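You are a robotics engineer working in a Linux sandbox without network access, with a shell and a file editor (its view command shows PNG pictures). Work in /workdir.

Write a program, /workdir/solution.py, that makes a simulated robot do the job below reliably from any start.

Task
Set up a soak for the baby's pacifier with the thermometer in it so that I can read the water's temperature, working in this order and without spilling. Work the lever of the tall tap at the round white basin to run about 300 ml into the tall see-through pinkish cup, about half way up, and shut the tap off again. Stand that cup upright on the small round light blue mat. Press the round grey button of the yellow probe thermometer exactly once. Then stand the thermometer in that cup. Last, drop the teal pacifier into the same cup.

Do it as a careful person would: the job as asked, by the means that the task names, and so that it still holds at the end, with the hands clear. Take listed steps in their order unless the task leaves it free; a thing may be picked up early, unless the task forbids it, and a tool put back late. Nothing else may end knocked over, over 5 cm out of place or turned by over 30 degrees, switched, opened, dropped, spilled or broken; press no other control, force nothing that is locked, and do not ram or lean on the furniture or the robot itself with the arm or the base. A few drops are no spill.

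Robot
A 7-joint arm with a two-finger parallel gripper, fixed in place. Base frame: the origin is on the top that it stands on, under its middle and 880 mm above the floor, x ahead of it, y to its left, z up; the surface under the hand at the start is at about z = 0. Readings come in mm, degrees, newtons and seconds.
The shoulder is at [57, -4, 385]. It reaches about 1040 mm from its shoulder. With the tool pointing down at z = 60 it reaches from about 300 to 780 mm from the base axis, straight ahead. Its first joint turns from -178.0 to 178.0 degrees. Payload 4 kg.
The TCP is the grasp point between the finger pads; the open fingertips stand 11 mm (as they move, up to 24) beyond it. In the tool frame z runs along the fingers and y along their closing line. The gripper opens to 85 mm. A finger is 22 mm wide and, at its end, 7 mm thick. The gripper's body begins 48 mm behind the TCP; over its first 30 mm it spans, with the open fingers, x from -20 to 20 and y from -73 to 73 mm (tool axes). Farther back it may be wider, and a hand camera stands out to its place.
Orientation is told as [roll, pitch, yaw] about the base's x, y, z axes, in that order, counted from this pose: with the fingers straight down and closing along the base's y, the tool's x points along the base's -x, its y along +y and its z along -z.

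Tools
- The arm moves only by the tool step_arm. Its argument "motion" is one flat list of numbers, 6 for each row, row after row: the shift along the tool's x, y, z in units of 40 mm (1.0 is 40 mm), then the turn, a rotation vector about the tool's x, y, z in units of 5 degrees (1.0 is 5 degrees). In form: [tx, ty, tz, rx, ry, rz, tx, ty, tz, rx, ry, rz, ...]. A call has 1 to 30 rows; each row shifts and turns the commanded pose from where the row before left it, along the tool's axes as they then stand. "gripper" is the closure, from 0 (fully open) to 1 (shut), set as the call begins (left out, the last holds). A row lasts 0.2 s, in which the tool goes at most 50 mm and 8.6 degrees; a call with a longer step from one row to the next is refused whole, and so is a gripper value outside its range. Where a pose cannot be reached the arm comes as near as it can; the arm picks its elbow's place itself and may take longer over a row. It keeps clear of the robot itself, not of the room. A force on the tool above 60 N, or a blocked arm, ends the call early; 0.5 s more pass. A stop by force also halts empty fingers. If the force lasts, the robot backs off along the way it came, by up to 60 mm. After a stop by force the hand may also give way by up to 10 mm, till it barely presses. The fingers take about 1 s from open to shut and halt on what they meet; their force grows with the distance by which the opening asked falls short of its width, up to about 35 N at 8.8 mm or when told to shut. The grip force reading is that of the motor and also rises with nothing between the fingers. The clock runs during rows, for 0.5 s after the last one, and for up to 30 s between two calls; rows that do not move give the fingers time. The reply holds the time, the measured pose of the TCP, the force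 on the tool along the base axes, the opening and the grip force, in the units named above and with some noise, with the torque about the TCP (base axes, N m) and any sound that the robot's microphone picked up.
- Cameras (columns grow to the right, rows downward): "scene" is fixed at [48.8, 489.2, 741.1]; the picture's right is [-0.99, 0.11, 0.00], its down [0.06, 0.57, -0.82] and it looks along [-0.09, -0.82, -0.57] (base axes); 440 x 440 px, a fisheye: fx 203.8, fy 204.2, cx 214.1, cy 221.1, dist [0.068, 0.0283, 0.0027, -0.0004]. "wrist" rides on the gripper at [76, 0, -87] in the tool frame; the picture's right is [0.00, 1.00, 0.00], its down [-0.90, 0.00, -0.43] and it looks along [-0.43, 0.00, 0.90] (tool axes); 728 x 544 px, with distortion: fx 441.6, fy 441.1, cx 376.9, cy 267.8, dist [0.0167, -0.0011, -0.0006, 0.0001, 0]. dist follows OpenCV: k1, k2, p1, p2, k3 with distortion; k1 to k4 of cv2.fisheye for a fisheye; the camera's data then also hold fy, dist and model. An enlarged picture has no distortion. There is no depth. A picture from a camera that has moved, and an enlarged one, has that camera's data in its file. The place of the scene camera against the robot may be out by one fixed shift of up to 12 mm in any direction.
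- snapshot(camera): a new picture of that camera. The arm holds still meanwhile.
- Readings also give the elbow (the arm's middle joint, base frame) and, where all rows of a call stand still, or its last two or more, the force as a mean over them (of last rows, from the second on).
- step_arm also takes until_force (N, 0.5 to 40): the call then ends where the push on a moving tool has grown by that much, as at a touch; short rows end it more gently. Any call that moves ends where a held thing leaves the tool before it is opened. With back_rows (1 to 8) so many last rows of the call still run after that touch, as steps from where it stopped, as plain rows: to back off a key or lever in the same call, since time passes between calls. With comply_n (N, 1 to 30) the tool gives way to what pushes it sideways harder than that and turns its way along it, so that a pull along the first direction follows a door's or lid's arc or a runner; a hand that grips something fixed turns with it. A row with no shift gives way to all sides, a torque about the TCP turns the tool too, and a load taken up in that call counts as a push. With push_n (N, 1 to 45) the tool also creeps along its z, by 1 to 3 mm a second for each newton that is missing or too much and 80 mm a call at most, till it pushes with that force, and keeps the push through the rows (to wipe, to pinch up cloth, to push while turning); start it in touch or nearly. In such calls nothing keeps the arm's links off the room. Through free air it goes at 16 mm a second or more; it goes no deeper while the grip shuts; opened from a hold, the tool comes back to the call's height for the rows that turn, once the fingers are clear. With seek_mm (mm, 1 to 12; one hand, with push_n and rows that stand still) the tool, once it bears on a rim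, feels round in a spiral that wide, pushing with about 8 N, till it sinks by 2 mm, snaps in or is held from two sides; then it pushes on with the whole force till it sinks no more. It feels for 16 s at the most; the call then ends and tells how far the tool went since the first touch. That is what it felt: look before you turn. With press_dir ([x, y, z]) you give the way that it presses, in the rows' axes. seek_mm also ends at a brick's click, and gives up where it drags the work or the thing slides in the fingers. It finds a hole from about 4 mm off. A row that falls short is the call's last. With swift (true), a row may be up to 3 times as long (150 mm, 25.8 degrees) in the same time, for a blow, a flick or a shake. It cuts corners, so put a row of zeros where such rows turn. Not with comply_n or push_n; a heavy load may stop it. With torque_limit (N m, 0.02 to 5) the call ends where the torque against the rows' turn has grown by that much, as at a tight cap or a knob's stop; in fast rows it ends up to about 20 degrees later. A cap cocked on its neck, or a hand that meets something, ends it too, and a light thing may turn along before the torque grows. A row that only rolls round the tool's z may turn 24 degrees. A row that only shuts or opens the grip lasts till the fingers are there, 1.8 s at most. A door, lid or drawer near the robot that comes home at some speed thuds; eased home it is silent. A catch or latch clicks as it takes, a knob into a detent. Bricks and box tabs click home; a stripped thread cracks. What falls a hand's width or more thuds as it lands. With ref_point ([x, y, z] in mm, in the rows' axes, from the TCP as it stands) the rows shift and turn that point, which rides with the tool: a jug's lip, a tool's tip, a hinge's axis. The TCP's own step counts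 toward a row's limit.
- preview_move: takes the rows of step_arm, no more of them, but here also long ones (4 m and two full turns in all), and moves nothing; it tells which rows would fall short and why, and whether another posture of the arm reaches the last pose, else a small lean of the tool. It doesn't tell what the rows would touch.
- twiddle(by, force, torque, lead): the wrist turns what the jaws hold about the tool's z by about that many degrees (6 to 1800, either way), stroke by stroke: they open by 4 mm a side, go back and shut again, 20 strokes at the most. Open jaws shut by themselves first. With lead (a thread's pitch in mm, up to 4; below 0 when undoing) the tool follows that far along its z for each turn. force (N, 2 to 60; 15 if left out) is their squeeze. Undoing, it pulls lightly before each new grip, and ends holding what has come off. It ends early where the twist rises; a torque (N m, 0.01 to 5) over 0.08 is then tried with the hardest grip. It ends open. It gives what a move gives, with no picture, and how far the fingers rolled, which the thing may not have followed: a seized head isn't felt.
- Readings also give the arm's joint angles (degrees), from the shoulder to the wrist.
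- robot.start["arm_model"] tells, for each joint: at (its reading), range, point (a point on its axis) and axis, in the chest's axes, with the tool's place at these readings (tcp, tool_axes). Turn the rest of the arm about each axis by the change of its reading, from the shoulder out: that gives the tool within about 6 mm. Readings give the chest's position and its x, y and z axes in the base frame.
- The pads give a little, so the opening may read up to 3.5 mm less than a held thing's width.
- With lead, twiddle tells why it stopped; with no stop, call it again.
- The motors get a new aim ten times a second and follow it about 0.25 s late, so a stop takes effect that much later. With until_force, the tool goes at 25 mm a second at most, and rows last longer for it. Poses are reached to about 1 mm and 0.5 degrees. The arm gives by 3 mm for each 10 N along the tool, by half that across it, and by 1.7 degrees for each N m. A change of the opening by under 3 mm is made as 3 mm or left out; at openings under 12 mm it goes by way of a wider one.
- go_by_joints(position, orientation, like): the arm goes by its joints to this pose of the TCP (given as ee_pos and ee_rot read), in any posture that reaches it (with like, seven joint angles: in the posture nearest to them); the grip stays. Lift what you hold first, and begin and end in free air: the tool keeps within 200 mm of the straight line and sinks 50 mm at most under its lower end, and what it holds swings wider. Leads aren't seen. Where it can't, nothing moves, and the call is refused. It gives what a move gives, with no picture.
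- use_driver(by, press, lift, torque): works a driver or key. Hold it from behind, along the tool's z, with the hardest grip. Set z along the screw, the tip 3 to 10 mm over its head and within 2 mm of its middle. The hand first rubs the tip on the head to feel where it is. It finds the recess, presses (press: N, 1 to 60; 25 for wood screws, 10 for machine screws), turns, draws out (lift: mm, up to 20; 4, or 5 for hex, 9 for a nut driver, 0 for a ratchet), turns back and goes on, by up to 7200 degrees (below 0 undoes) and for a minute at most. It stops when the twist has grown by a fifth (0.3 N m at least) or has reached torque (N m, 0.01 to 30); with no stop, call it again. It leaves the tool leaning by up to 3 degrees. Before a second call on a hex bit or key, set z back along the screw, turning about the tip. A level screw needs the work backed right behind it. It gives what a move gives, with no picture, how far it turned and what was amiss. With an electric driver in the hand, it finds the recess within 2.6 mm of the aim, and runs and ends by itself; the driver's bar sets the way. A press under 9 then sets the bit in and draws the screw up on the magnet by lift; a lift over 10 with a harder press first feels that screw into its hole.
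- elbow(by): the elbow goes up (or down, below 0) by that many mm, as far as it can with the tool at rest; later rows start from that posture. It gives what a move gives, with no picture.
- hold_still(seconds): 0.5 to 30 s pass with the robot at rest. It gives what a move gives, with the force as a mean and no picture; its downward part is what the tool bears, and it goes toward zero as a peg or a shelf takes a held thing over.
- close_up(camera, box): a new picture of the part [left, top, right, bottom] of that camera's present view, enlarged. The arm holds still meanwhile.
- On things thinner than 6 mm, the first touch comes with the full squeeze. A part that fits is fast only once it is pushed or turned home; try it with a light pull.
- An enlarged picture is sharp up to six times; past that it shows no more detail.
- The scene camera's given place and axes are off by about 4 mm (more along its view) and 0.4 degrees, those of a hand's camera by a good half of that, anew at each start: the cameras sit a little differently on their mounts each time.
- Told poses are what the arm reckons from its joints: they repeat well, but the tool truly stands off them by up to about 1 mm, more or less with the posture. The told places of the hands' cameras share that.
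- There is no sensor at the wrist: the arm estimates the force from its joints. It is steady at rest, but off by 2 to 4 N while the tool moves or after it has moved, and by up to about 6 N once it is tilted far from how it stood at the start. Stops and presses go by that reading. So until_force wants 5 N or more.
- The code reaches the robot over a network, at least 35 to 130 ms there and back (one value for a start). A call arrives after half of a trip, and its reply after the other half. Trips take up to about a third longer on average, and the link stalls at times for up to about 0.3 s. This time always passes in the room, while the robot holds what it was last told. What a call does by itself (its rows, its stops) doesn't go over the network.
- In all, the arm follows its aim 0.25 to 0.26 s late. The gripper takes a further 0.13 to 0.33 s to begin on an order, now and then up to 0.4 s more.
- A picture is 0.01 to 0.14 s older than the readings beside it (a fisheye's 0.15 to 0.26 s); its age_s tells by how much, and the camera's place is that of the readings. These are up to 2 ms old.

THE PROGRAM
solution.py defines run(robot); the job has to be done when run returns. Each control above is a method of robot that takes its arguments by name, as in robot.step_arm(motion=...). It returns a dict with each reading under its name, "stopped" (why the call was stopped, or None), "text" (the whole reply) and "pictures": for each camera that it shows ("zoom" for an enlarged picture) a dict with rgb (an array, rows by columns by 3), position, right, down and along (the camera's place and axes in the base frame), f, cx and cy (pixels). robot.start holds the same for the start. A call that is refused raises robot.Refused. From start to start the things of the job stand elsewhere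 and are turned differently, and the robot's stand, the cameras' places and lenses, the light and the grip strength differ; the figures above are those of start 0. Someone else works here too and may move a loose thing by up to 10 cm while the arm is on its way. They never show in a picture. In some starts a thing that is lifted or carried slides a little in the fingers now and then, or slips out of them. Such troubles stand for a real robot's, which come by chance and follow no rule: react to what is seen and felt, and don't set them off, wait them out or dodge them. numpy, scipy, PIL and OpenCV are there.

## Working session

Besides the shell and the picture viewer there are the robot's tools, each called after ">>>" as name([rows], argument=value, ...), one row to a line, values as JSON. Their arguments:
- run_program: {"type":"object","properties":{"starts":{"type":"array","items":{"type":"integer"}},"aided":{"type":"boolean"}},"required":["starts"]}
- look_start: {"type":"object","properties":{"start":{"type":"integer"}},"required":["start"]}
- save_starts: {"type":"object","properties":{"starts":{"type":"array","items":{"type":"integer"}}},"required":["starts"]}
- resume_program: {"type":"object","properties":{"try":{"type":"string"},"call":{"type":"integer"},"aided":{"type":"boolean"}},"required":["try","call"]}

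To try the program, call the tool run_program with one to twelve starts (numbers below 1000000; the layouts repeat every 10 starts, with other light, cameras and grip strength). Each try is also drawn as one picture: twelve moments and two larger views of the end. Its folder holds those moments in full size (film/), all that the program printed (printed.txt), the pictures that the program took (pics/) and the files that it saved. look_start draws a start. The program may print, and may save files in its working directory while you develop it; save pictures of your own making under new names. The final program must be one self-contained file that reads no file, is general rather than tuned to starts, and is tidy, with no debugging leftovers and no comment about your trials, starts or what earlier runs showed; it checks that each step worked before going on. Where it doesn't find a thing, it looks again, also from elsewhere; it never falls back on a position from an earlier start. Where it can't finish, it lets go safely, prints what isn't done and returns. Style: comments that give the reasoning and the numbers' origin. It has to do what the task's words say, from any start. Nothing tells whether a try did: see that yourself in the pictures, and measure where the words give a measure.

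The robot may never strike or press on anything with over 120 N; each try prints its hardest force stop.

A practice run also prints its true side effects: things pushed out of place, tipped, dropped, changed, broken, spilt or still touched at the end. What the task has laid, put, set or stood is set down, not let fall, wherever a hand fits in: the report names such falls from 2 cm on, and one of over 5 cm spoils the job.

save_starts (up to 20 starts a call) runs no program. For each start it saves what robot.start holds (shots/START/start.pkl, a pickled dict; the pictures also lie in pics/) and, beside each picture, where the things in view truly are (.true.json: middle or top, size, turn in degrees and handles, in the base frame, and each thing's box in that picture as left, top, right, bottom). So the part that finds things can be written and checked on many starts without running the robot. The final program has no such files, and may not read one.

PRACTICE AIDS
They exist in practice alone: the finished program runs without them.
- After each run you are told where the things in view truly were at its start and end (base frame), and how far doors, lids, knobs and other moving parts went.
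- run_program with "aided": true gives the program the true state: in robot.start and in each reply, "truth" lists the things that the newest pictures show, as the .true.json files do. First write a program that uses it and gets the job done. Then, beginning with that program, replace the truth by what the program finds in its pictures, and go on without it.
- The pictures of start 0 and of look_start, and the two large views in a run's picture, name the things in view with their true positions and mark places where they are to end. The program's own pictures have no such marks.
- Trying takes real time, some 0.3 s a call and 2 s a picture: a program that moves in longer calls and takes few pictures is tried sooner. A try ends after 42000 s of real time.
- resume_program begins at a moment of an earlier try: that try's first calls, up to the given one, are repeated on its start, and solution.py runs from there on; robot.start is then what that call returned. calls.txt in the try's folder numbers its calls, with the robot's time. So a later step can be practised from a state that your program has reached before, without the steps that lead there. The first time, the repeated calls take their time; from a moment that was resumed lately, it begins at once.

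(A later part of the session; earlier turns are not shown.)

```bash
cd /workdir && sed -n 420,580p src/f_job.py
```

```text
            raise Failed("no water shows in the cup, and more might make it run over")
        for _ in range(6):
            missing = WANTED_ML - volume
            if missing < CLOSE_ENOUGH_ML:
                print(f"The cup holds about {volume:.0f} ml.")
                return
            # Till the flow has been measured, go for half, so that twice the usual flow does no harm.
            seconds = np.clip(missing / flow if flow else missing / 2 / USUAL_FLOW, TAP_RAMP + 0.5, 25)
            self.work_lever(float(seconds))
            self.make_sure_tap_is_shut()
            self.cup_under_spout()
            before, volume = volume, self.water_in_cup()
            if volume < before + 10:
                raise Failed("no water was seen to have run into the cup")
            flow = (volume - before) / seconds
        raise Failed(f"the cup holds only about {volume:.0f} ml")

    def stand_cup(self, again):
        # A cup that has slipped in the basin may have lost water.
        if again and self.room.basin.holds(self.locate("cup").place):
            if self.water_in_cup() < WANTED_ML - 2 * CLOSE_ENOUGH_ML:
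                self.fill_cup()
        self.cup_on_mat(ON_MAT)

    # ------------------------------------------------------------ thermometer and pacifier

    def press_button(self):
        """Press till it clicks or lights up, harder each time it does neither, and never again after that."""
        arm = self.arm
        for force in (10, 20, 35):
            if self.pressed:
                break
            above, touch = self.come_over("thermometer", ways_to_button, 52)
            was_lit = display_is_lit(self.view, self.seen["thermometer"])
            arm.grip(0)
            arm.move(*lifted(touch, 8), speed=80)
            # Rows of 1 mm through the button's 2 mm of travel and the arm's give, then up in the same call.
            depth = int(4 + 0.3 * force)
            heights = list(range(7, -depth - 1, -1)) + [-depth + 6 * k for k in (1, 2, 3, 4)]
            arm.clicked = False
            arm.follow([lifted(touch, height) for height in heights], until_force=force, back_rows=4)
            self.pressed, arm.clicked = arm.clicked, False
            arm.move(*above)
            arm.grip(52)
            view = arm.look()
            thermometer = self.spot("thermometer", view) or self.seen["thermometer"]
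            self.pressed |= bool(display_is_lit(view, thermometer) != was_lit)
            self.back_out()
        if not self.pressed:
            raise Failed("the button neither clicked nor lit the display")

    def lay_thermometer_flat(self):
        """If it has fallen on its side, a grip near its end would press the button a second time."""
        arm = self.arm
        for _ in range(3):
            if not self.locate("thermometer").roll:
                return
            _, grip, tipped, away = self.come_over("thermometer", ways_to_lay_flat, 36)
            if not arm.feel(*grip, force=8):
                arm.grip(0)
                arm.move(*tipped, speed=120)
                arm.grip(24)
                arm.move(*away, speed=60)
            self.back_out()
        raise Failed("the thermometer stays on its side")

    def lower_thermometer(self):
        """Take the thermometer, lower it into the cup tip first, and let it lean on the rim."""
        arm = self.arm
        held = self.take("thermometer", ways_to_thermometer, 52)
        face_down = lies_face_down(self.view, self.seen["thermometer"])
        first, first_pose = arm.look(), (arm.position + arm.axes @ held[0], arm.axes @ held[1])
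        self.back_out()
        self.check_hold()
        foot = self.cup_still_on_mat()

        def as_held_now(held):  # it may have slid in the fingers since
            self.check_hold()
            (middle, axes), score = fit_held_thermometer(
                first, first_pose, arm.look(), (arm.position + arm.axes @ held[0], arm.axes @ held[1]))
            if score < 0.5:
                raise Failed("the thermometer sits askew in the fingers")
            return arm.axes.T @ (middle - arm.position), arm.axes.T @ axes

        held = as_held_now(held)
        chosen = arm.reach(*ways_into_cup(foot, held, face_down), "the cup", opening=52, load=NO_LOAD)
        for leg in range(3):
            held = as_held_now(held)
            way = ways_into_cup(foot, held, face_down)[0][chosen]
            self.way_out = way[:leg][::-1] + [arm.entry]
            # On the last leg a touch is the cup's floor or its rim, and either will bear it.
            if arm.feel(*way[leg], force=7) and arm.position[2] > way[1][0][2] + 5:
                raise Failed("the thermometer met something on its way into the cup")
        self.check_hold()
        self.room.set("thermometer", arm.position + (held[0] + THERMOMETER_POINTS @ held[1].T) @ arm.axes.T)
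        self.release([way[3], lifted(way[3], 40)])

    def stand_thermometer(self, again):
        if again:
            self.cup_on_mat(STILL_ON_MAT)
            if self.thermometer_in_cup() is not None:
                return
            self.lay_thermometer_flat()
        self.lower_thermometer()
        if self.thermometer_in_cup() is None:
            raise Failed("the thermometer is not seen standing in the cup")

    def lower_pacifier(self):
        """Take the pacifier by its teat and let it go just inside the rim, beside the thermometer."""
        arm, body = self.arm, self.thermometer_in_cup()
        if body is None:
            raise Failed("the thermometer is no longer seen in the cup")
        away = azimuth_of(self.seen["cup"].place - body.mean(axis=0))
        held = self.take("pacifier", ways_to_pacifier, 32)
        self.way_out.insert(0, lifted((arm.position, arm.axes), 8))
        self.back_out()
        self.check_hold()
        ways, costs = ways_to_drop(self.cup_still_on_mat(), away, held)
        above, drop = ways[arm.reach(ways, costs, "the cup", opening=32, load=NO_LOAD)]
        self.way_out = [above, arm.entry]
        arm.feel(*drop, force=7)
        self.check_hold()
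        self.release(self.way_out)

    def drop_pacifier(self, again):
        if again:
            self.cup_on_mat(STILL_ON_MAT)
            if self.pacifier_in_cup():
                return
        self.lower_pacifier()
        if not self.pacifier_in_cup():
            raise Failed("the pacifier is not seen in the cup")


def run(robot):
    job = Job(robot)
    steps = [("look over the counter", lambda again: job.survey()),
             ("run 300 ml into the cup", lambda again: job.fill_cup()),
             ("stand the cup on the mat", job.stand_cup),
             ("press the thermometer's button", lambda again: job.press_button()),
             ("stand the thermometer in the cup", job.stand_thermometer),
             ("drop the pacifier into the cup", job.drop_pacifier)]
    troubles = 0
    while steps and troubles <= ATTEMPTS:
        try:
            if troubles:
                job.recover()
            if troubles == ATTEMPTS:
                break
            steps[0][1](troubles > 0)
            steps, troubles = steps[1:], 0
        except Exception as trouble:  # whatever it is, the hand has to be freed and the tap shut
            print(f"Trying to {steps[0][0]}: {trouble}.")
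            troubles += 1
    undone = [what for what, _ in steps]
    if job.pressed and job.arm.clicked:  # a fall can hit the button, and the task allows no further press
        undone.append("keep the thermometer switched on, for its button was heard to click a second time")
    print("Not done: " + "; ".join(undone) + "." if undone else "All done.")
```

```bash
cd /workdir && sed -n 148,212p src/b_arm.py; cat src/e_grips.py
```

```text
            local = self.basin.from_base(centres)
            gap = np.minimum(gap, np.minimum(local[..., 1] - WALL_Y, box_distance(local, SHELVES)))
        for name, tree in self.clouds.items():
            if name not in ignore:
                reach = self.FAR + radii.max()
                gap = np.minimum(gap, tree.query(centres, distance_upper_bound=reach)[0])
        return np.minimum((gap - radii).min(axis=1), self.FAR)


class Arm:
    """Moves the arm, and keeps its newest readings."""

    def __init__(self, robot, room):
        self.robot, self.room = robot, room
        self.model = Kinematics(robot.start)
        self.random = np.random.default_rng(0)
        self.load = NO_LOAD  # spheres round what the hand holds, in the tool frame
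        self.entry = None  # the pose in free air at which the last swing ended
        self.goal = None  # the last pose of the way that was chosen last
        self.failed_goals = []
        self.camera_shift = np.zeros(3)
        self.clicked = False  # whether a click has been heard since this was last cleared
        self.take(robot.start)
        self.way_back = [self.joints]  # the postures of the last route, backward

    def take(self, reply):
        self.reply = reply
        self.position = np.array(reply["ee_pos"], float)
        self.axes = Rotation.from_euler("xyz", reply["ee_rot"], degrees=True).as_matrix() @ TOOL_DOWN
        self.joints = np.array(reply["joint angles"], float)
        self.opening = reply["width"]
        self.clicked |= "click" in str(reply.get("heard"))
        return reply

    def look(self):
        return View(self.robot.snapshot(camera="wrist")["pictures"]["wrist"], self)

    def grip(self, opening):
        self.take(self.robot.step_arm(motion=[0.0] * 12, gripper=1 - opening / FULL_OPENING))

    def follow(self, poses, start=None, **options):
        """One row for each pose, counted from `start` or from here. Returns why it stopped, or None."""
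        rows, (p, axes) = [], start or (self.position, self.axes)
        for next_p, next_axes in poses:
            rows.append([*axes.T @ (next_p - p) / 40,
                         *Rotation.from_matrix(axes.T @ next_axes).as_rotvec(degrees=True) / 5])
            p, axes = next_p, next_axes
        for first in range(0, len(rows), 30):
            reply = self.take(self.robot.step_arm(motion=np.ravel(rows[first:first + 30]).tolist(), **options))
            if reply["stopped"]:
                return reply["stopped"]
        return None

    def steps_along(self, way, speed, smooth):
        """Poses 0.2 s apart on straight lines through a way's poses; if `smooth`, slow at start and end."""
        points = np.array([self.position] + [p for p, _ in way])
        turns = Rotation.from_matrix([self.axes] + [axes for _, axes in way])
        # A degree of turn counts as 6 mm, so that both limits of a row are met at about 240 mm/s.
        lengths = np.maximum(np.linalg.norm(np.diff(points, axis=0), axis=1),
                             6 * np.degrees((turns[1:] * turns[:-1].inv()).magnitude()))
        marks = np.r_[0, np.cumsum(np.maximum(lengths, 0.01))]
        count = int(marks[-1] * (np.pi / 2 if smooth else 1) / (0.2 * speed)) + 1
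        shares = np.arange(1, count + 1) / count
        steps = marks[-1] * ((1 - np.cos(np.pi * shares)) / 2 if smooth else shares)
        return list(zip(interp1d(marks, points, axis=0)(steps), Slerp(marks, turns)(steps).as_matrix()))

# ---------------------------------------------------------------- how things are held
# A way is a list of tool poses joined by straight moves. Each planner offers many ways, and a cost
# for each; the arm picks the cheapest that is in reach and clear.

CUP_POINTS = lathe([(0, 0), (CUP_FOOT_R, 0), (CUP_RIM_R, CUP_HEIGHT)])
THERMOMETER_POINTS = np.vstack([polyline([(BODY_ENDS[0], y, 9), (BODY_ENDS[1], y, 9)], 7) for y in (-14, 0, 14)]
                               + [polyline([np.zeros(3), TIP], 7)])
PACIFIER_POINTS = lathe([(32, -20), (20, -12), (BULB_R, BULB_R)])  # from the bulb; the ring is at any side
CUP_TILT = 48.0        # the spout is up to 950 away: pointing outward keeps the elbow bent by 45
THERMOMETER_TILTS = (15, 22, 8, 0, 30, -8, -15, -22)  # of the hand, toward the tip
CARRY_GAP = 40.0       # under the cup's foot; the cup can slide down by 25 and still be held
BASIN_DOOR = np.array([-55.0, -15.0, 0.0])  # from here the cup goes in under the spout


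def lifted(pose, height):
    return pose[0] + height * UP, pose[1]


def backed(pose, distance):
    return pose[0] - distance * pose[1][:, 2], pose[1]


def swung(pose, pivot, axis, angle):
    return pivot + turn(axis, angle) @ (pose[0] - pivot), turn(axis, angle) @ pose[1]


def fingertips_at(point, axes, opening):
    return point - finger_reach(opening) * axes[:, 2], axes


def pinch(point, axes, width, lowest):
    """Pose with the pads on either side of a point and their lowest corner at the height `lowest`."""
    tips_z = lowest + 11 * abs(axes[2, 0]) + (width / 2 + 7) * abs(axes[2, 1])  # a fingertip is 22 by 7
    return fingertips_at(point + axes[:, 2] * (tips_z - point[2]) / axes[2, 2], axes, width)


def cup_grip(foot, azimuth):
    """The cup is wider than the hand opens, so its left wall is pinched at the rim, along its slope.

    The inner pad spans a chord 6 mm inside the rim, and its middle is 2 mm ahead of the TCP.
    """
    slope = np.degrees(np.arctan((CUP_RIM_R - CUP_FOOT_R) / CUP_HEIGHT))
    return (foot + (CUP_RIM_R - 6) * heading(azimuth + 90) - 2 * heading(azimuth) + (CUP_HEIGHT - 12) * UP,
            tool_axes(azimuth, CUP_TILT, -slope))


def about_radial(place, sides=(0, 12, -12, 25, -25, 45, -45, 70, -70, 100, -100)):
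    """Azimuths round the one from the robot to a place, each with its cost."""
    return [(azimuth_of(place) + side, abs(side) / 8) for side in sides]


def ways_to_cup(cup):
    grips = [(cup_grip(cup.place, azimuth), cost) for azimuth, cost in about_radial(cup.place)]
    return [[lifted(grip, 75), grip] for grip, _ in grips], [cost for _, cost in grips]


def ways_to_carry(start, facing, goal, room):
    """The cup goes just over whatever stands on its way, so that it has not far to fall if it slips.

    The hand turns evenly from the azimuth it is `facing`. The last pose is 25 mm above the goal.
    """
    basin, feet = room.basin, np.zeros((0, 3))
    if level_distance(start, goal) > 60:
        door = [basin.to_base(BASIN_DOOR)] if basin.holds(start) != basin.holds(goal) else []
        feet = polyline([start, *door, goal], 30)
        feet[:, 2] = room.highest_near(feet, CUP_RIM_R + 30) + CARRY_GAP
    ways, costs = [], []
    for (azimuth, cost), extra in itertools.product(about_radial(goal), (0, 40, 80)):
        azimuths = np.linspace(facing, facing + (azimuth - facing + 180) % 360 - 180, len(feet))
        way = [cup_grip(foot + (0 if basin.holds(foot) else extra) * UP, a) for foot, a in zip(feet, azimuths)]
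        ways.append(way + [cup_grip(goal + 25 * UP, azimuth)])
        costs.append(cost + extra / 8)
    return ways, costs


def ways_to_button(thermometer):
    """Shut fingertips on the button; where the hand has to tilt, their lower edge."""
    button = thermometer.place + turn(UP, thermometer.angle) @ BUTTON
    options = list(itertools.product((0, 45, -45, 90, -90, 180), (0, 10, -10, 20, -20, 30)))
    ways = []
    for side, tilt in options:
        axes = tool_axes(thermometer.angle + 180 + side, tilt)
        touch = fingertips_at(button + 9 * np.sign(tilt) * axes[:, 0], axes, 0)
        ways.append([lifted(touch, 45), touch])
    return ways, [abs(side) / 15 + abs(tilt) for side, tilt in options]


def ways_to_thermometer(thermometer):
    """Fingers across the body near its end, and the camera beyond that end, where it will be on top.

    The more the hand points toward the tip now, the more it can point down at the cup later.
    """
    grip = thermometer.place + GRIP_AT * heading(thermometer.angle)
    grips = [pinch(grip, tool_axes(thermometer.angle + 180, -tilt), 2 * BODY_HALF_WIDTH, 3)
             for tilt in THERMOMETER_TILTS]
    return [[lifted(g, 50), g] for g in grips], [(tilt - 15) ** 2 / 20 for tilt in THERMOMETER_TILTS]


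def ways_to_lay_flat(thermometer):
    """A thermometer on its side is pinched between button and display, and tipped onto its back if that can be.

    It would balance at 27 degrees, so from 40 it falls flat when the fingers leave it.
    """
    along = heading(thermometer.angle)
    middle = thermometer.place + (np.mean(BODY_ENDS) - 2) * along
    ways, costs = [], []
    for tilt, (tipping, cost) in itertools.product(THERMOMETER_TILTS, ((-40, 0), (40, 30))):
        grip = pinch(middle, tool_axes(thermometer.angle + 180, -tilt), 2 * BODY_HALF_THICKNESS, BODY_HALF_WIDTH)
        tipped = lifted(swung(grip, at_height(middle, 0), along, tipping * np.sign(thermometer.roll)), 6)
        ways.append([lifted(grip, 45), grip, tipped, backed(tipped, 30)])
        costs.append(cost + abs(tilt) / 4)
    return ways, costs


def ways_into_cup(foot, held, face_down):
    """The tip goes down the cup's middle; then the body leans on the rim so that the display faces up.

    That is the far rim, or the near one if it was taken `face_down`. It meets the rim at a lean of 14.
    A hand that ends up level would touch the near rim, unless it stays 15 mm back and 10 higher.
    `held` is the thermometer's (middle, axes) in the tool frame.
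    """
    endings = [(13, 0, 0, 0), (6, 0, 0, 14), (13, 15, 10, 20)]  # lean, back, higher, cost
    if face_down:
        endings += [(-13, 0, 0, -100), (-7, -12, 0, -86)]
    ways, costs = [], []
    for (azimuth, cost), (lean, back, higher, extra) in itertools.product(about_radial(foot), endings):
        hanging = np.column_stack([-UP, heading(azimuth - 90), -heading(azimuth)])
        tips = [(CUP_HEIGHT + 35) * UP, 30 * UP, (CUP_FLOOR + 5 + higher) * UP - back * heading(azimuth)]
        way = []
        for tip, angle in zip(tips, (6, 6, lean)):
            axes = turn(heading(azimuth + 90), angle) @ hanging @ held[1].T
            way.append((foot + tip - axes @ (held[0] + held[1] @ TIP), axes))
        ways.append(way + [backed(lifted(way[-1], 45), 55)])
        costs.append(cost + extra)
    return ways, costs


def ways_to_pacifier(pacifier):
    """The teat can be taken from any side, and aslant. Between basin and bottles few of these fit.

    The fingertips stay above the shield. If that stands on edge, they close along it and do not lean over it;
    the flatter they point at it, the nearer they have to go, for only their lower corners reach the bulb.
    """
    outward = azimuth_of(pacifier.place)
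    to_shield, lowest = (heading(pacifier.angle + 90), 3) if pacifier.roll else (np.zeros(3), SHIELD_HEIGHT + 6)
    ways, costs = [], []
    leans = (0, 5, -5, 10, -10, 20, -20)
    for side, tilt, lean in itertools.product(range(-180, 180, 10), range(-20, 46, 5), leans):
        axes = tool_axes(outward + side, tilt, lean)
        _, across, along = to_shield @ axes
        grip = pinch(pacifier.place + (12 * along - 3) * to_shield, axes, 12, lowest)
        ways.append([backed(grip, 42), grip])
        costs.append(abs(side) / 24 + abs(tilt) / 4 + lean ** 2 / 50
                     + 200 * across ** 2 + 60 * along ** 2 + 150 * max(-along, 0))
    return ways, costs


def ways_to_drop(foot, away, held):
    """The pacifier goes just inside the rim, 10 mm off the middle and `away` from the thermometer.

    `held` is its (bulb, axes) in the tool frame, x along the shield. The thermometer leaves a gap of
    44 mm: the shield's length passes that, but shield and ring together would jam in it.
    """
    bulb = foot + 10 * heading(away) + (CUP_HEIGHT + 12) * UP
    ways, costs = [], []
    for side, tilt in itertools.product(range(0, 360, 20), (0, 15, -15, 30, -30)):
        axes = turn(UP, away + side) @ held[1].T @ turn([0, 1, 0], tilt)
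        drop = (bulb - axes @ held[0], axes)
        ways.append([lifted(drop, 100), drop])
        costs.append(60 * heading(side)[1] ** 2 + abs(tilt) / 3)
    return ways, costs


def ways_to_lever(lever, basin):
    """The pin is taken from the side, 68 mm up and in the middle of the pads, which close along its path.

    From 25 degrees to the front, the camera sees the pin clear of the riser.
    """
    pin = lever.place + basin.axes @ turn([1, 0, 0], -lever.angle) @ LEVER_PIN * 68 / LEVER_PIN[2]
    options = list(itertools.product((-25, -15, -35, -5), (62, 54, 70)))
    grips = [backed((pin, tool_axes(basin.azimuth + side, tilt)), 12) for side, tilt in options]
    return ([[backed(g, 90), g] for g in grips],
            [1.5 * abs(side + 25) + abs(tilt - 62) / 2 for side, tilt in options])
```

```bash
cd /workdir && cat dev/ed.py dev/off.py dev/lg.sh dev/dbg.py; ls; ls dev; ls runs 2>/dev/null | tail -20
```

```text
A,B,C,D,E,F=['/workdir/src/'+n+'.py' for n in ('a_base','b_arm','c_view','d_find','e_grips','f_job')]
def sub(f,a,b,n=1):
    s=open(f).read(); assert s.count(a)==n,(f,a,s.count(a)); open(f,'w').write(s.replace(a,b))
def between(f,a,b,new):
    s=open(f).read(); i=s.index(a); j=s.index(b,i) if b else len(s); open(f,'w').write(s[:i]+new+s[j:])
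import glob,os,pickle,json,time,sys
for _f in sorted(glob.glob('/workdir/src/[a-x]_*.py')): exec(compile(open(_f).read(),_f,'exec'))
np.set_printoptions(precision=1,suppress=True,linewidth=160)
class FakeArm:
    camera_shift=np.zeros(3)
    def __init__(s,d,w=85.):
        C=np.column_stack([d['right'],d['down'],d['along']])
        CAMR=np.array([[0,1,0],[-.9021,0,-.4316],[-.4316,0,.9021]]).T
        s.axes=C@CAMR.T; s.position=np.array(d['position'])-s.axes@CAMERA_AT; s.opening=w
def mk(d,w=85.):
    v=View(d,FakeArm(d,w)); v.rgb=d['rgb']; return v
def loadv(f,w=85.):
    d=json.load(open(f[:-4]+'.json')); d['rgb']=cv2.imread(f)[...,::-1].copy(); return mk(d,w)
def start(i): return pickle.load(open(f'/workdir/shots/{i}/start.pkl','rb'))
def tile(ims,cols,out='/tmp/m.png',s=1.):
    ims=[cv2.resize(i,None,fx=s,fy=s,interpolation=cv2.INTER_AREA) for i in ims]
    while len(ims)%cols: ims.append(ims[0]*0)
    cv2.imwrite(out,np.vstack([np.hstack(ims[i:i+cols]) for i in range(0,len(ims),cols)]))
def g8(x,lo,hi): return cv2.cvtColor(np.uint8(np.clip(np.nan_to_num((x-lo)/(hi-lo)),0,1)*255),cv2.COLOR_GRAY2BGR)
def dots(im,uv,col=(0,0,255),r=1):
    for p in np.reshape(uv,(-1,2)):
        if np.all(np.abs(p)<5000): cv2.circle(im,(int(round(p[0]*16)),int(round(p[1]*16))),int(r*16),col,-1,cv2.LINE_AA,4)
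LAY={0:(0,0),1:(0,100),2:(-45,0),3:(45,50),4:(0,0),5:(45,0),6:(0,100),7:(45,0),8:(0,100),9:(0,0)}
def true_basin(i):
    a,s=LAY[i%10]; p=turn(UP,a)@[900-s,-230,0]; return Basin(p[0],p[1],a)
class FR:
    Refused=RuntimeError
    def __init__(s,i): s.start=start(i)
class A0: camera_shift=np.zeros(3)
CAL=[True]
def data(run):
    i,pics=pickle.load(open(glob.glob(f'/workdir/runs/{run}/data.pkl')[0],'rb')); out={}
    for tag,d,p,ax,w,truth in pics:
        d['rgb']=cv2.imdecode(d['rgb'],1); a=A0(); a.position,a.axes,a.opening=p,ax,w
        
        v=View(d,a); v.arm=a; v.rgb=d['rgb']; v.truth={t['name']:t for t in truth or []}; out.setdefault(tag,[]).append(v)
    if CAL[0]:
        vs=out['survey']+out['basin']+out['scanB'][:1]; sh=camera_shift(vs,vs[-1].arm)[0]
        for v in sum(out.values(),[]): v.eye=v.eye+v.arm.axes@sh
    return i,out
def bgr(v): return v.rgb[...,::-1].copy()
RUNS=['014_start%d'%k for k in (10,1,2,3,14,5,6,17,8,9)]
TT=pickle.load(open('/workdir/dev/T.pkl','rb'))
def crop(v,im,P,half,out=240):
    u,w=v.project(np.array(P,float)); h=half*441/np.linalg.norm(v.eye-P)
    M=np.array([[out/2/h,0,out/2-u*out/2/h],[0,out/2/h,out/2-w*out/2/h]]); return cv2.warpAffine(im,M,(out,out),flags=cv2.INTER_CUBIC)
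sys.path.insert(0,'/workdir/dev'); from pic import pics
import re
def runview(run,call):
    d=glob.glob(f'/workdir/runs/*{run}')[0]; w=85.; sh=np.zeros(3)
    for l in open(d+'/log.txt'):
        if not l.startswith('[') or int(l[1:4])>call: continue
        m=re.search(r' w ([\d.]+) F',l)
        if m: w=float(m.group(1))
        m=re.search(r'camera_shift \(\[(.*?)\]',l)
        if m: sh=np.array(m.group(1).split(),float)
    f=pics(run)[call]; j=json.load(open(f[:-4]+'.json')); j['rgb']=cv2.imread(f)[...,::-1].copy()
    a=FakeArm(j,w); a.camera_shift=sh; v=View(j,a); v.arm=a
    v.rgb=cv2.undistort(j['rgb'],v.lens,np.array(j['dist'])); return v
def runlog(run): return open(glob.glob(f'/workdir/runs/*{run}/log.txt')[0]).read().splitlines()
def runroom(run):
    L=runlog(run); end=[int(l[1:4]) for l in L if '> fill_cup' in l][0]
    m=[re.search(r'Basin\(\[(.*?)\], (.*?)\)',l) for l in L if 'fit_basin' in l][-1]
    b=Basin(*map(float,m.group(1).split()),float(m.group(2)))
    cs=[c for c in pics(run) if c<=end][-15:]
    room=Room(); room.set_basin(b); V=[runview(run,c) for c in cs]
    for k in range(3):
        vs=V[5*k:5*k+5]; room.add_edges(edge_points([vs[i] for i in (0,1,3,2,4)]))
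    room.floor=0; return room,V
def topmap(room,extra=(),s=1.3):
    im=np.full((int(800*s),int(1000*s),3),255,np.uint8)
    def px(P): L=room.basin.from_base(P); return np.c_[(L[:,0]+800)*s,(400-L[:,1])*s]
    for p,u in zip(room.edges,px(room.edges)):
        c=cv2.applyColorMap(np.uint8([[min(p[2],250)]]),cv2.COLORMAP_JET)[0,0]; cv2.circle(im,(int(u[0]),int(u[1])),3,[int(x) for x in c],-1)
    dots(im,px(room.basin.to_base(BASIN_R*ROUND)),(0,0,0),1)
    for P in extra: dots(im,px(np.array(P)),(255,0,255),1.5)
    return im
#!/bin/bash
# usage: lg.sh run from to
awk -v a=$2 -v b=$3 '{n=substr($0,2,3)+0; if(n>=a && n<=b) print}' /workdir/runs/*$1/log.txt | sed -e 's/stopped in row \([0-9]*\): the force on the tool changed.*lies on[^h]*.*/TOUCH r\1/' -e "s/{'gripper': \(...\)[0-9]*}/g\1/" -e 's/  */ /g' | cut -c1-170


# ================= DEBUG (dev only) =================
import time as _time, traceback as _tb
_LOG = open("log.txt", "w")
_T0 = _time.time()
_STATE = {"t": 0.0, "truth": {}, "n": 0}
np.set_printoptions(precision=1, suppress=True, linewidth=200)
def _log(*a):
    print(f"[{_STATE['n']:3d} {_STATE['t']:6.1f}]", *a, file=_LOG, flush=True)

class _Proxy:
    def __init__(self, robot):
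        self._r = robot; self.start = robot.start; self.Refused = robot.Refused
    def __getattr__(self, name):
        fn = getattr(self._r, name)
        def call(**kw):
            try:
                r = fn(**kw)
            except self._r.Refused as e:
                _log("  REFUSED", name, str(e)[:200]); raise
            _STATE["n"] += 1
            if "time_s" in r: _STATE["t"] = r["time_s"]
            if name != "snapshot":
                extra = [l for l in r["text"].splitlines() if l.startswith("heard")]
                opts = {k: v for k, v in kw.items() if k not in ("motion", "position", "orientation", "like")}
                _log("  ", name[:4], len(kw.get("motion", [])) // 6 or "", opts or "", "p", np.array(r["ee_pos"]), "w", r["width"], "F", np.array(r["ft_force"]),
                     ("q " + str(np.round(r["joint angles"]).astype(int))) if name == "go_by_joints" else "", r["stopped"] or "", *extra)
            else:
                _log("   snap")
                if r.get("truth"): _STATE["truth"] = r["truth"]
            return r
        return call

def _fmt(v):
    if isinstance(v, Sighting): return f"S({np.array(v.place)}, {v.score:.2f}, {v.angle:.1f})" + (f" roll {v.roll}" if v.roll else "")
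    if isinstance(v, Basin): return f"Basin({v.origin[:2]}, {v.azimuth:.1f})"
    if isinstance(v, np.ndarray): return str(v) if v.size <= 9 and v.ndim == 1 else f"arr{v.shape}" + (str(np.median(v, axis=0)) if v.ndim == 2 and len(v) > 3 else "")
    if isinstance(v, (tuple, list)): return "(" + ", ".join(_fmt(x) for x in v[:4]) + (", ..." if len(v) > 4 else "") + ")"
    if isinstance(v, (float, np.floating)): return f"{v:.2f}"
    if isinstance(v, (str, int, bool, np.integer, np.bool_)) or v is None: return str(v)
    return type(v).__name__

def _wrap(fn, name, enter=False, skip=0):
    def inner(*a, **k):
        if enter: _log(">", name, _fmt(a[skip:]))
        t = _time.process_time()
        try:
            r = fn(*a, **k)
        except Failed as e:
            _log("<", name, "FAILED", e); raise
        except Exception:
            _log("< EXCEPTION", _tb.format_exc()); raise
        if r is not None or not enter: _log("<", name, _fmt(r), f"cpu {_time.process_time()-t:.1f}" if _time.process_time()-t > 2 else "")
        return r
    return inner

for _n in ("find_drain", "find_mat_under", "find_basin", "fit_basin", "find_lever", "camera_shift", "water_level", "display_is_lit", "fit_held_thermometer"):
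    globals()[_n] = _wrap(globals()[_n], _n)
for _n in list(THINGS):
    THINGS[_n] = THINGS[_n]._replace(find=_wrap(THINGS[_n].find, "find_" + _n))
for _n, _f in list(vars(Job).items()):
    if callable(_f) and _n not in ("__init__", "note", "spot", "held_cup", "has_hold", "check_hold", "back_out", "look_closely"):
        setattr(Job, _n, _wrap(_f, _n, True, 1))
_reach = Arm.reach
def _reach2(self, ways, costs, purpose, gap=3.0, **check):
    t = _time.process_time()
    try:
        n = _reach(self, ways, costs, purpose, gap, **check)
    except Failed as e:
        _log("< reach FAILED", e); raise
    _log("< reach", purpose, "way", n, "of", len(ways), "cost", round(float(costs[n]), 1), "gap", np.round(self.gaps(self.joints[None], **check)), f"cpu {_time.process_time()-t:.1f}")
    return n
Arm.reach = _reach2
_run = run
def run(robot):
    try:
        _run(_Proxy(robot))
    except Exception:
        _log(_tb.format_exc()); raise
    finally:
        _log("real", round(_time.time() - _T0))
__pycache__
dev
m_scene0.png
m_scene1.png
m_wrist0.png
m_wrist1.png
mk.sh
pics
runs
shots
solution.py
src
start0
t1.py
E.pkl
S.pkl
T.pkl
cs_019_start113_181.npy
cs_021_start123_180.npy
cs_021_start127_179.npy
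cs_024_start132_195.npy
cs_024_start133_193.npy
cs_024_start137_212.npy
dbg.py
drop.py
ds.pkl
e1.py
e2.py
ed.py
edges.py
fd.py
incup.pkl
l1.py
l10.py
l11.py
l2.py
l3.py
l4.py
l5.py
l6.py
l7.py
l8.py
l9.py
lg.sh
lib0.py
m1.py
m10.py
m2.py
m3.py
m4.py
m5.py
m6.py
m7.py
m8.py
m9.py
mc.py
mk2.py
mont.py
n1.py
n10.py
n11.py
n12.py
n2.py
n3.py
n4.py
n5.py
n6.py
n7.py
n8.py
n9.py
new_find.py
off.py
p1.py
p2.py
p3.py
p4.py
p5.py
p6.py
p7.py
p8.py
p9.py
pic.py
plan.py
plan2.py
plan3.py
q1.py
q2.pkl
q2.py
res.py
room_019_start113.pkl
room_021_start123.pkl
room_021_start127.pkl
room_024_start133.pkl
room_024_start137.pkl
rooms.pkl
show.sh
t10.py
t11.py
t12.py
t13.py
t14.py
t15.py
t16.py
t17.py
t18.py
t19.py
t2.py
t20.py
t3.py
t4.py
t5.py
t6.py
t7.py
t8.py
t9.py
x1.py
040_start170
040_start171
040_start172
040_start173
040_start174
040_start175
040_start176
040_start177
040_start178
040_start179
041_start179
042_start178
043_start178
044_start178
045_start178
046_start178
047_start178
047_start179
047_start184
047_start189
```

```bash
cd /workdir && cat runs/047_start179/printed.txt; grep -n "stand_cup" runs/047_start179/log.txt; n=$(grep "stand_cup" runs/047_start179/log.txt | head -1 | cut -c2-4); dev/lg.sh 047_start179 $n $((n+50))
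```

```text
The cup holds about 298 ml.
Trying to stand the cup on the mat: the cup has slipped out of the fingers.
All done.
200:[ 88  168.7] > stand_cup (False)
234:[101  197.9] < stand_cup FAILED the cup has slipped out of the fingers
238:[102  198.9] > stand_cup (True)
[ 88 168.7] snap
[ 88 168.7] < find_cup S([ 912.2 -302.1 12. ], 0.85, 0.0) 
[ 88 168.7] < locate S([ 912.2 -302.1 12. ], 0.85, 0.0) 
[ 88 168.7] < cup_under_spout [ 912.2 -302.1 12. ] 
[ 88 168.7] > water_in_cup ()
[ 88 168.7] < water_level (68.32, 0.92) 
[ 88 168.7] < water_in_cup 298.10 
[ 88 168.7] > stand_cup (False)
[ 88 168.7] > cup_on_mat (8.00)
[ 88 168.7] > locate (mat)
[ 89 171.8] go_b p [ 569.3 -179.8 209.1] w 84.8 F [1.6 1.2 0.2] q [-23 32 -3 119 4 -3 -1] 
[ 89 171.8] < reach look at [ 668. -211. 4.] way 0 of 90 cost 0.0 gap [60.] cpu 0.1
[ 90 171.8] snap
[ 90 171.8] < find_mat S([ 665.1 -209.6 4. ], 0.83, 0.0) 
[ 90 171.8] < locate S([ 665.1 -209.6 4. ], 0.83, 0.0) 
[ 90 171.8] > move_cup ([ 665.1 -209.6 4. ])
[ 90 171.8] > take (cup, function, 38)
[ 90 171.8] > come_over (cup, function, 38)
[ 90 171.8] > locate (cup)
[ 91 174.9] go_b p [ 710.5 -235.8 221.6] w 84.8 F [-2.1 4.3 3.2] q [-22 49 -1 112 3 -44 0] 
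[ 91 174.9] < reach look at [ 912. -302. 74.] way 0 of 90 cost 0.0 gap [60.] cpu 0.1
[ 92 174.9] snap
[ 92 174.9] < find_cup S([ 911.5 -302.2 12. ], 0.85, 0.0) 
[ 92 174.9] < locate S([ 911.5 -302.2 12. ], 0.85, 0.0) 
[ 93 176.8] step 2 g0.5 p [ 710.3 -235.6 221.4] w 38.3 F [-1.9 4.3 3.3] 
[ 94 181.0] go_b p [ 923.6 -235.4 259.1] w 38.3 F [-2.1 1. 1. ] q [-8 63 13 49 -2 22 -5] 
[ 95 184.0] step 12 {'until_force': 10} p [ 921.9 -260.3 210.6] w 38.3 F [-0.1 2. 2.2] 
[ 95 184.0] < reach the cup way 0 of 11 cost 0.0 gap [30.] cpu 0.1
[ 96 184.0] snap
[ 96 184.0] < find_cup S([ 909.2 -299.3 12. ], 0.60, 0.0) 
[ 97 185.0] step 1 p [ 921.1 -257.7 210.3] w 38.3 F [-1. 1.9 -0.1] 
[ 97 185.0] < come_over (([ 920.9 -257.4 210. ], arr(3, 3)), ([ 920.9 -257.4 135. ], arr(3, 3))) 
[ 98 188.8] step 16 {'until_force': 8} p [ 920.8 -256.7 135.4] w 38.3 F [-2.2 2. 3.6] 
[ 99 190.4] step 2 g1.0 p [ 921.3 -256.5 137.7] w 11.1 F [-1.1 1.2 4.8] 
[ 99 190.4] < take ([-94.5 31. 88.8], arr(3, 3)) 
[100 191.8] step 4 p [ 919.9 -256.5 159.8] w 3.2 F [0.2 2.3 2.4] 
[100 191.8] > carry_cup ([ 665.1 -209.6 4. ])
[101 197.9] step 20 p [ 649.7 -165.1 274.4] w 2.7 F [-1.1 2. -2.4] 
[101 197.9] < carry_cup FAILED the cup has slipped out of the fingers
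[101 197.9] < move_cup FAILED the cup has slipped out of the fingers
[101 197.9] < cup_on_mat FAILED the cup has slipped out of the fingers
[101 197.9] < stand_cup FAILED the cup has slipped out of the fingers
[101 197.9] > recover ()
[102 198.9] step 2 g1.0 p [ 649.8 -164.7 273.6] w 2.7 F [-1.9 2. -2. ] 
[102 198.9] > make_sure_tap_is_shut ()
[102 198.9] > stand_cup (True)
[102 198.9] > locate (cup)
[103 200.6] go_b p [ 505.3 -161.9 276.9] w 2.7 F [-1.1 3.7 -1.9] q [-26 17 -5 136 4 -16 0] 
[104 203.0] step 2 g0.0 p [ 505.3 -162.1 277.1] w 85.3 F [-1.1 3. 3.2] heard: thud
[104 203.0] < reach look at [ 648. -208. 66.] way 0 of 90 cost 0.0 gap [60.] cpu 0.1
[105 203.0] snap
[105 203.0] < find_cup S([ 544.9 -236.7 4. ], 0.18, 0.0) 
[106 208.2] go_b p [ 543.9 -273.2 391.6] w 85.3 F [ 0.1 -0.2 0.8] q [-58 30 -21 78 -20 65 80] 
[106 208.2] < reach look at [ 648. -208. 66.] way 6 of 90 cost 8.0 gap [60.] cpu 0.1
[107 208.2] snap
[107 208.2] < find_cup S([ 572.5 -267.9 4. ], 0.21, 0.0) 
[108 213.9] go_b p [ 543. -146.6 304.3] w 85.3 F [-0.9 0.9 2.8] q [-11 30 2 86 7 62 -10] 
[109 219.3] go_b p [577. -34.6 358.5] w 85.3 F [-2.6 2.1 0.4] q [ 35 29 23 94 37 59 -103] 
[109 219.3] < reach look at [ 648. -208. 66.] way 0 of 90 cost 0.0 gap [60.] cpu 0.1
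[110 219.3] snap
[110 219.3] < find_cup S([ 589.8 -215.7 4. ], 0.22, 0.0) 
[111 225.8] go_b p [ 565.3 -320.8 368.8] w 85.3 F [-0.5 -0.4 1.1] q [-34 26 -1 84 -1 48 4] 
[111 225.8] < reach look at [ 634. -360. 0.] way 0 of 90 cost 0.0 gap [60.] cpu 0.1
[112 225.8] snap
[112 225.8] < find_cup S([ 328.5 -212.2 0. ], 0.33, 0.0) 
[113 228.2] go_b p [622.9 -33.9 368.8] w 85.3 F [0. 1.1 1.9] q [-4 22 0 91 0 45 0] 
[113 228.2] < reach look at [702. -39. 0.] way 0 of 90 cost 0.0 gap [60.] cpu 0.1
[114 228.2] snap
[114 228.2] < find_cup S([ 492.7 -106.4 0. ], 0.53, 0.0) 
[115 230.6] go_b p [447.6 -96.6 316.4] w 85.3 F [0.1 0.6 1.1] q [-12 8 3 120 -2 35 5] 
[115 230.6] < reach look at [ 493. -106. 62.] way 12 of 90 cost 16.7 gap [60.] cpu 0.1
[116 230.6] snap
[116 230.6] < find_cup S([ 493.2 -106.1 0. ], 0.95, 0.0) 
[116 230.6] < locate S([ 493.2 -106.1 0. ], 0.95, 0.0) 
[116 230.6] > cup_on_mat (8.00)
[116 230.6] > mat_under_cup ()
[116 230.6] > locate (cup)
[117 231.7] go_b p [447.7 -96.6 316.5] w 85.3 F [0.2 0.7 1.1] q [-12 8 3 120 -2 35 5] 
[117 231.7] < reach look at [ 493. -106. 62.] way 12 of 90 cost 16.7 gap [60.] cpu 0.1
[118 231.7] snap
[118 231.7] < find_cup S([ 492.6 -106.2 0. ], 0.94, 0.0) 
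[118 231.7] < locate S([ 492.6 -106.2 0. ], 0.94, 0.0) 
[118 231.7] < find_mat_under S([ 441.1 -202.7 4. ], 0.12, 0.0) 
[119 237.1] go_b p [ 428.5 -171.8 195.9] w 85.3 F [-1.2 -0.6 3.2] q [-61 37 -6 136 82 -41 5] 
[120 239.4] go_b p [ 276.7 -175.8 201.3] w 85.3 F [0.4 2.2 3.2] q [-96 50 6 141 111 -62 13] 
[120 239.4] < reach look at [ 493. -106. 40.] way 0 of 90 cost 0.0 gap [59.] cpu 0.2
[121 239.4] snap
[121 239.4] < find_mat_under S([ 440.4 -199.5 4. ], 0.09, 0.0) 
[122 245.5] go_b p [568.8 104.6 312.3] w 85.3 F [-1.3 1.7 3.4] q [ 4 17 -2 125 68 -9 -66] 
[123 250.8] go_b p [481.2 119.8 201.3] w 85.3 F [-3.3 1.8 0.9] q [ 62 65 35 81 18 79 -131] 
[123 250.8] < reach look at [ 493. -106. 40.] way 54 of 90 cost 11.2 gap [60.] cpu 0.7
[124 250.8] snap
[124 250.8] < find_mat_under S([ 435.4 -205.9 4. ], 0.09, 0.0) 
[124 250.8] > locate (mat)
[125 255.5] go_b p [ 574. -101.8 256.6] w 85.3 F [-2.3 2.3 2.5] q [ 12 29 16 108 29 28 -58] 
[126 258.2] go_b p [ 566.8 -178.5 208.3] w 85.3 F [-1.3 0.5 2.3] q [-20 31 0 120 32 -4 -29] 
[126 258.2] < reach look at [ 665. -210. 4.] way 0 of 90 cost 0.0 gap [60.] cpu 0.2
[127 258.2] snap
[127 258.2] < find_mat S([ 666. -209.3 4. ], 0.84, 0.0) 
[127 258.2] < locate S([ 666. -209.3 4. ], 0.84, 0.0) 
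[127 258.2] > move_cup ([ 666. -209.3 4. ])
[127 258.2] > take (cup, function, 38)
[127 258.2] > come_over (cup, function, 38)
[127 258.2] > locate (cup)
[128 261.2] go_b p [447.3 -96.1 317.1] w 85.3 F [-2.2 0.2 4.6] q [-16 8 -1 120 0 35 2] 
[128 261.2] < reach look at [ 493. -106. 62.] way 12 of 90 cost 16.7 gap [60.] cpu 0.1
[129 261.2] snap
[129 261.2] < find_cup S([ 492.8 -105.9 0. ], 0.94, 0.0) 
[129 261.2] < locate S([ 492.8 -105.9 0. ], 0.94, 0.0) 
[130 263.2] step 2 g0.5 p [447.5 -96.4 316.9] w 38.3 F [-2. 0.1 4. ] 
[131 265.5] go_b p [595.6 -27.5 344.7] w 38.3 F [-1.2 1.1 2.3] q [ 12 14 17 118 -16 8 -11] 
[132 267.9] go_b p [517.6 -70.2 198.3] w 38.3 F [-0.8 1.6 2. ] q [ 42 42 36 136 -46 -25 -7] 
[132 267.9] < reach the cup way 4 of 11 cost 3.1 gap [60.] cpu 0.1
[133 267.9] snap
[133 267.9] < find_cup S([ 493.9 -103.9 0. ], 0.61, 0.0) 
[134 268.9] step 1 p [518.3 -68.1 197.9] w 38.3 F [-0.7 0.5 2.3] 
[134 268.9] < come_over (([518.4 -67.9 198. ], arr(3, 3)), ([518.4 -67.9 123. ], arr(3, 3))) 
[135 272.5] step 15 {'until_force': 8} p [517.7 -67.3 122.9] w 38.9 F [-0.5 1.3 4. ] 
[136 274.1] step 2 g1.0 p [517.8 -67.7 123.9] w 12.7 F [-1. 1.9 4.7] 
[136 274.1] < take ([-92.5 30.4 88. ], arr(3, 3)) 
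[137 275.5] step 4 p [518. -67. 148.1] w 11.9 F [-2.4 3.1 -3. ] 
[137 275.5] > carry_cup ([ 666. -209.3 4. ])
[138 280.6] step 17 p [ 683.7 -186.9 273.9] w 11.9 F [-2.3 3.4 -1.4] 
```

```bash
cd /workdir && cat dev/q2.py; sed -n 128,150p src/b_arm.py; grep -n "def edge_points" -A48 src/d_find.py src/c_view.py | cut -d- -f3- | head -70
```

```text
exec(open('/workdir/dev/off.py').read())
out={}
for d in sorted(glob.glob('/workdir/runs/039_start16[3479]')+glob.glob('/workdir/runs/047_start1*')):
    run=d.split('/')[-1]; L=runlog(run); P=pics(run)
    room,V=runroom(run)
    k=next(i for i,l in enumerate(L) if '> take (pacifier' in l)
    sc=next((l for l in L[k:] if '> scan' in l),None)
    if not sc: continue
    cs=[c for c in sorted(P) if c>int(sc[1:4])][:5]
    vs=[runview(run,c) for c in cs]
    seen={}
    for name in ('cup','mat','thermometer','pacifier'):
        S=[re.search(r'S\(\[(.*?)\], (.*?), (.*?)\)',l) for l in L[:k+8] if '< find_'+name+' S' in l]
        S=[Sighting(np.array(m.group(1).split(),float),float(m.group(2)),float(m.group(3))) for m in S]
        S=[s for s in S if s.score>THINGS[name].enough]
        first=S[0]; room.set_thing(name,first.place+THINGS[name].points@turn(UP,first.angle).T); seen[name]=S[-1]
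    room.add_edges(edge_points([vs[i] for i in (0,1,3,2,4)]))
    for name in ('cup','mat','pacifier'):
        s=seen[name]; room.set_thing(name,s.place+THINGS[name].points@turn(UP,s.angle).T)
    room.forget('thermometer')
    q=[np.array(re.search(r'q \[(.*?)\]',l).group(1).split(),float) for l in L if ' q [' in l and int(l[1:4])<cs[0]][-1]
    out[run]=(room.basin.origin,room.basin.azimuth,room.edges,{n:t.data for n,t in room.clouds.items()},tuple(seen['pacifier']),q)
    print(run,seen['pacifier'])
pickle.dump(out,open('/workdir/dev/q2.pkl','wb'))
        self.set("clutter", solid[solid[:, 2] > 0])

    def crowded(self, place):
        """Whether something higher than the fingers are long stands within a hand's width of a place."""
        return np.any((level_distance(self.edges, place) < 150) & (self.edges[:, 2] > 60))

    def highest_near(self, places, radius):
        """For each place, the top of what stands within `radius`. The tap is passed under, not over."""
        points = np.vstack([tree.data for name, tree in self.clouds.items() if name not in ("tap", "lever")])
        return np.array([points[level_distance(points, p) < radius, 2].max(initial=0) for p in places])

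    def hides(self, place, eyes, ignore):
        """For each eye, whether something reaches into its view of the 25 mm round a place."""
        shares = np.linspace(0.3, 0.8, 10)
        return self.gaps(place + shares[:, None] * (eyes[:, None] - place), 5 + 25 * (1 - shares), ignore) < 0

    def gaps(self, centres, radii, ignore=()):
        """The narrowest gap between the spheres and anything else, for each posture."""
        gap = centres[..., 2] - (-np.inf if "counter" in ignore else self.floor)
        if self.basin is not None:
            local = self.basin.from_base(centres)
            gap = np.minimum(gap, np.minimum(local[..., 1] - WALL_Y, box_distance(local, SHELVES)))
        for name, tree in self.clouds.items():
src/c_view.py:80:def edge_points(views):
    """Points in space on the edges that five pictures show: one, and two pairs on either side of it.

    Level planes are swept from the floor up; an edge lies on the plane on which the pictures agree.
    Of each pair the better match counts, as an edge may be hidden from one side.
    """
    first = views[0]
    details = [np.float32(v.light - blur(v.light, 3)) for v in views]  # without the moving shadows
    detail = np.nan_to_num(details[0])
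    slope = np.hypot(*np.gradient(cv2.GaussianBlur(first.light, (0, 0), 1.0)))
    rows, columns = np.nonzero(slope[::2, ::2] > 0.012)
    rows, columns = 2 * rows, 2 * columns
    # Even steps in 1/distance are even steps in the picture: about half a pixel each.
    heights = first.eye[2] - 1 / np.linspace(1 / 1500, 1 / max(first.eye[2] - 270, 170), 160)
    costs = np.empty((len(heights), len(rows)), np.float32)
    to_rays = first.axes @ np.linalg.inv(first.lens)
    for k, z in enumerate(heights):
        mismatch = []
        for view, other in zip(views[1:], details[1:]):
            plane = np.eye(3) + np.outer(first.eye - view.eye, UP) / (z - first.eye[2])
            warped = cv2.warpPerspective(other, view.lens @ view.axes.T @ plane @ to_rays, first.size,
                                         flags=cv2.INTER_LINEAR | cv2.WARP_INVERSE_MAP, borderValue=np.nan)
            hidden = np.isnan(warped)
            warped[hidden] = -detail[hidden]
            unlike = cv2.blur((warped - detail) ** 2, (7, 7))[rows, columns]
            mismatch.append(unlike / (cv2.blur(warped ** 2 + detail ** 2, (7, 7))[rows, columns] + 1e-5))
        costs[k] = np.minimum(*mismatch[:2]) + np.minimum(*mismatch[2:])
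    best, lowest = costs.argmin(axis=0), costs.min(axis=0)
    rival = np.where(np.abs(np.arange(len(heights))[:, None] - best) > 6, costs, 4).min(axis=0)
    sure = (lowest < 0.3) & (rival > 1.5 * lowest + 0.12)
    points = first.on_plane(np.c_[columns, rows][sure], heights[best[sure], None])
    # A false match stands alone, a true one among its neighbours along the edge.
    company = cKDTree(points).query_ball_point(points, 9.0, return_length=True)
    return points[(points[:, 2] > 12) & (company >= 8)]
```

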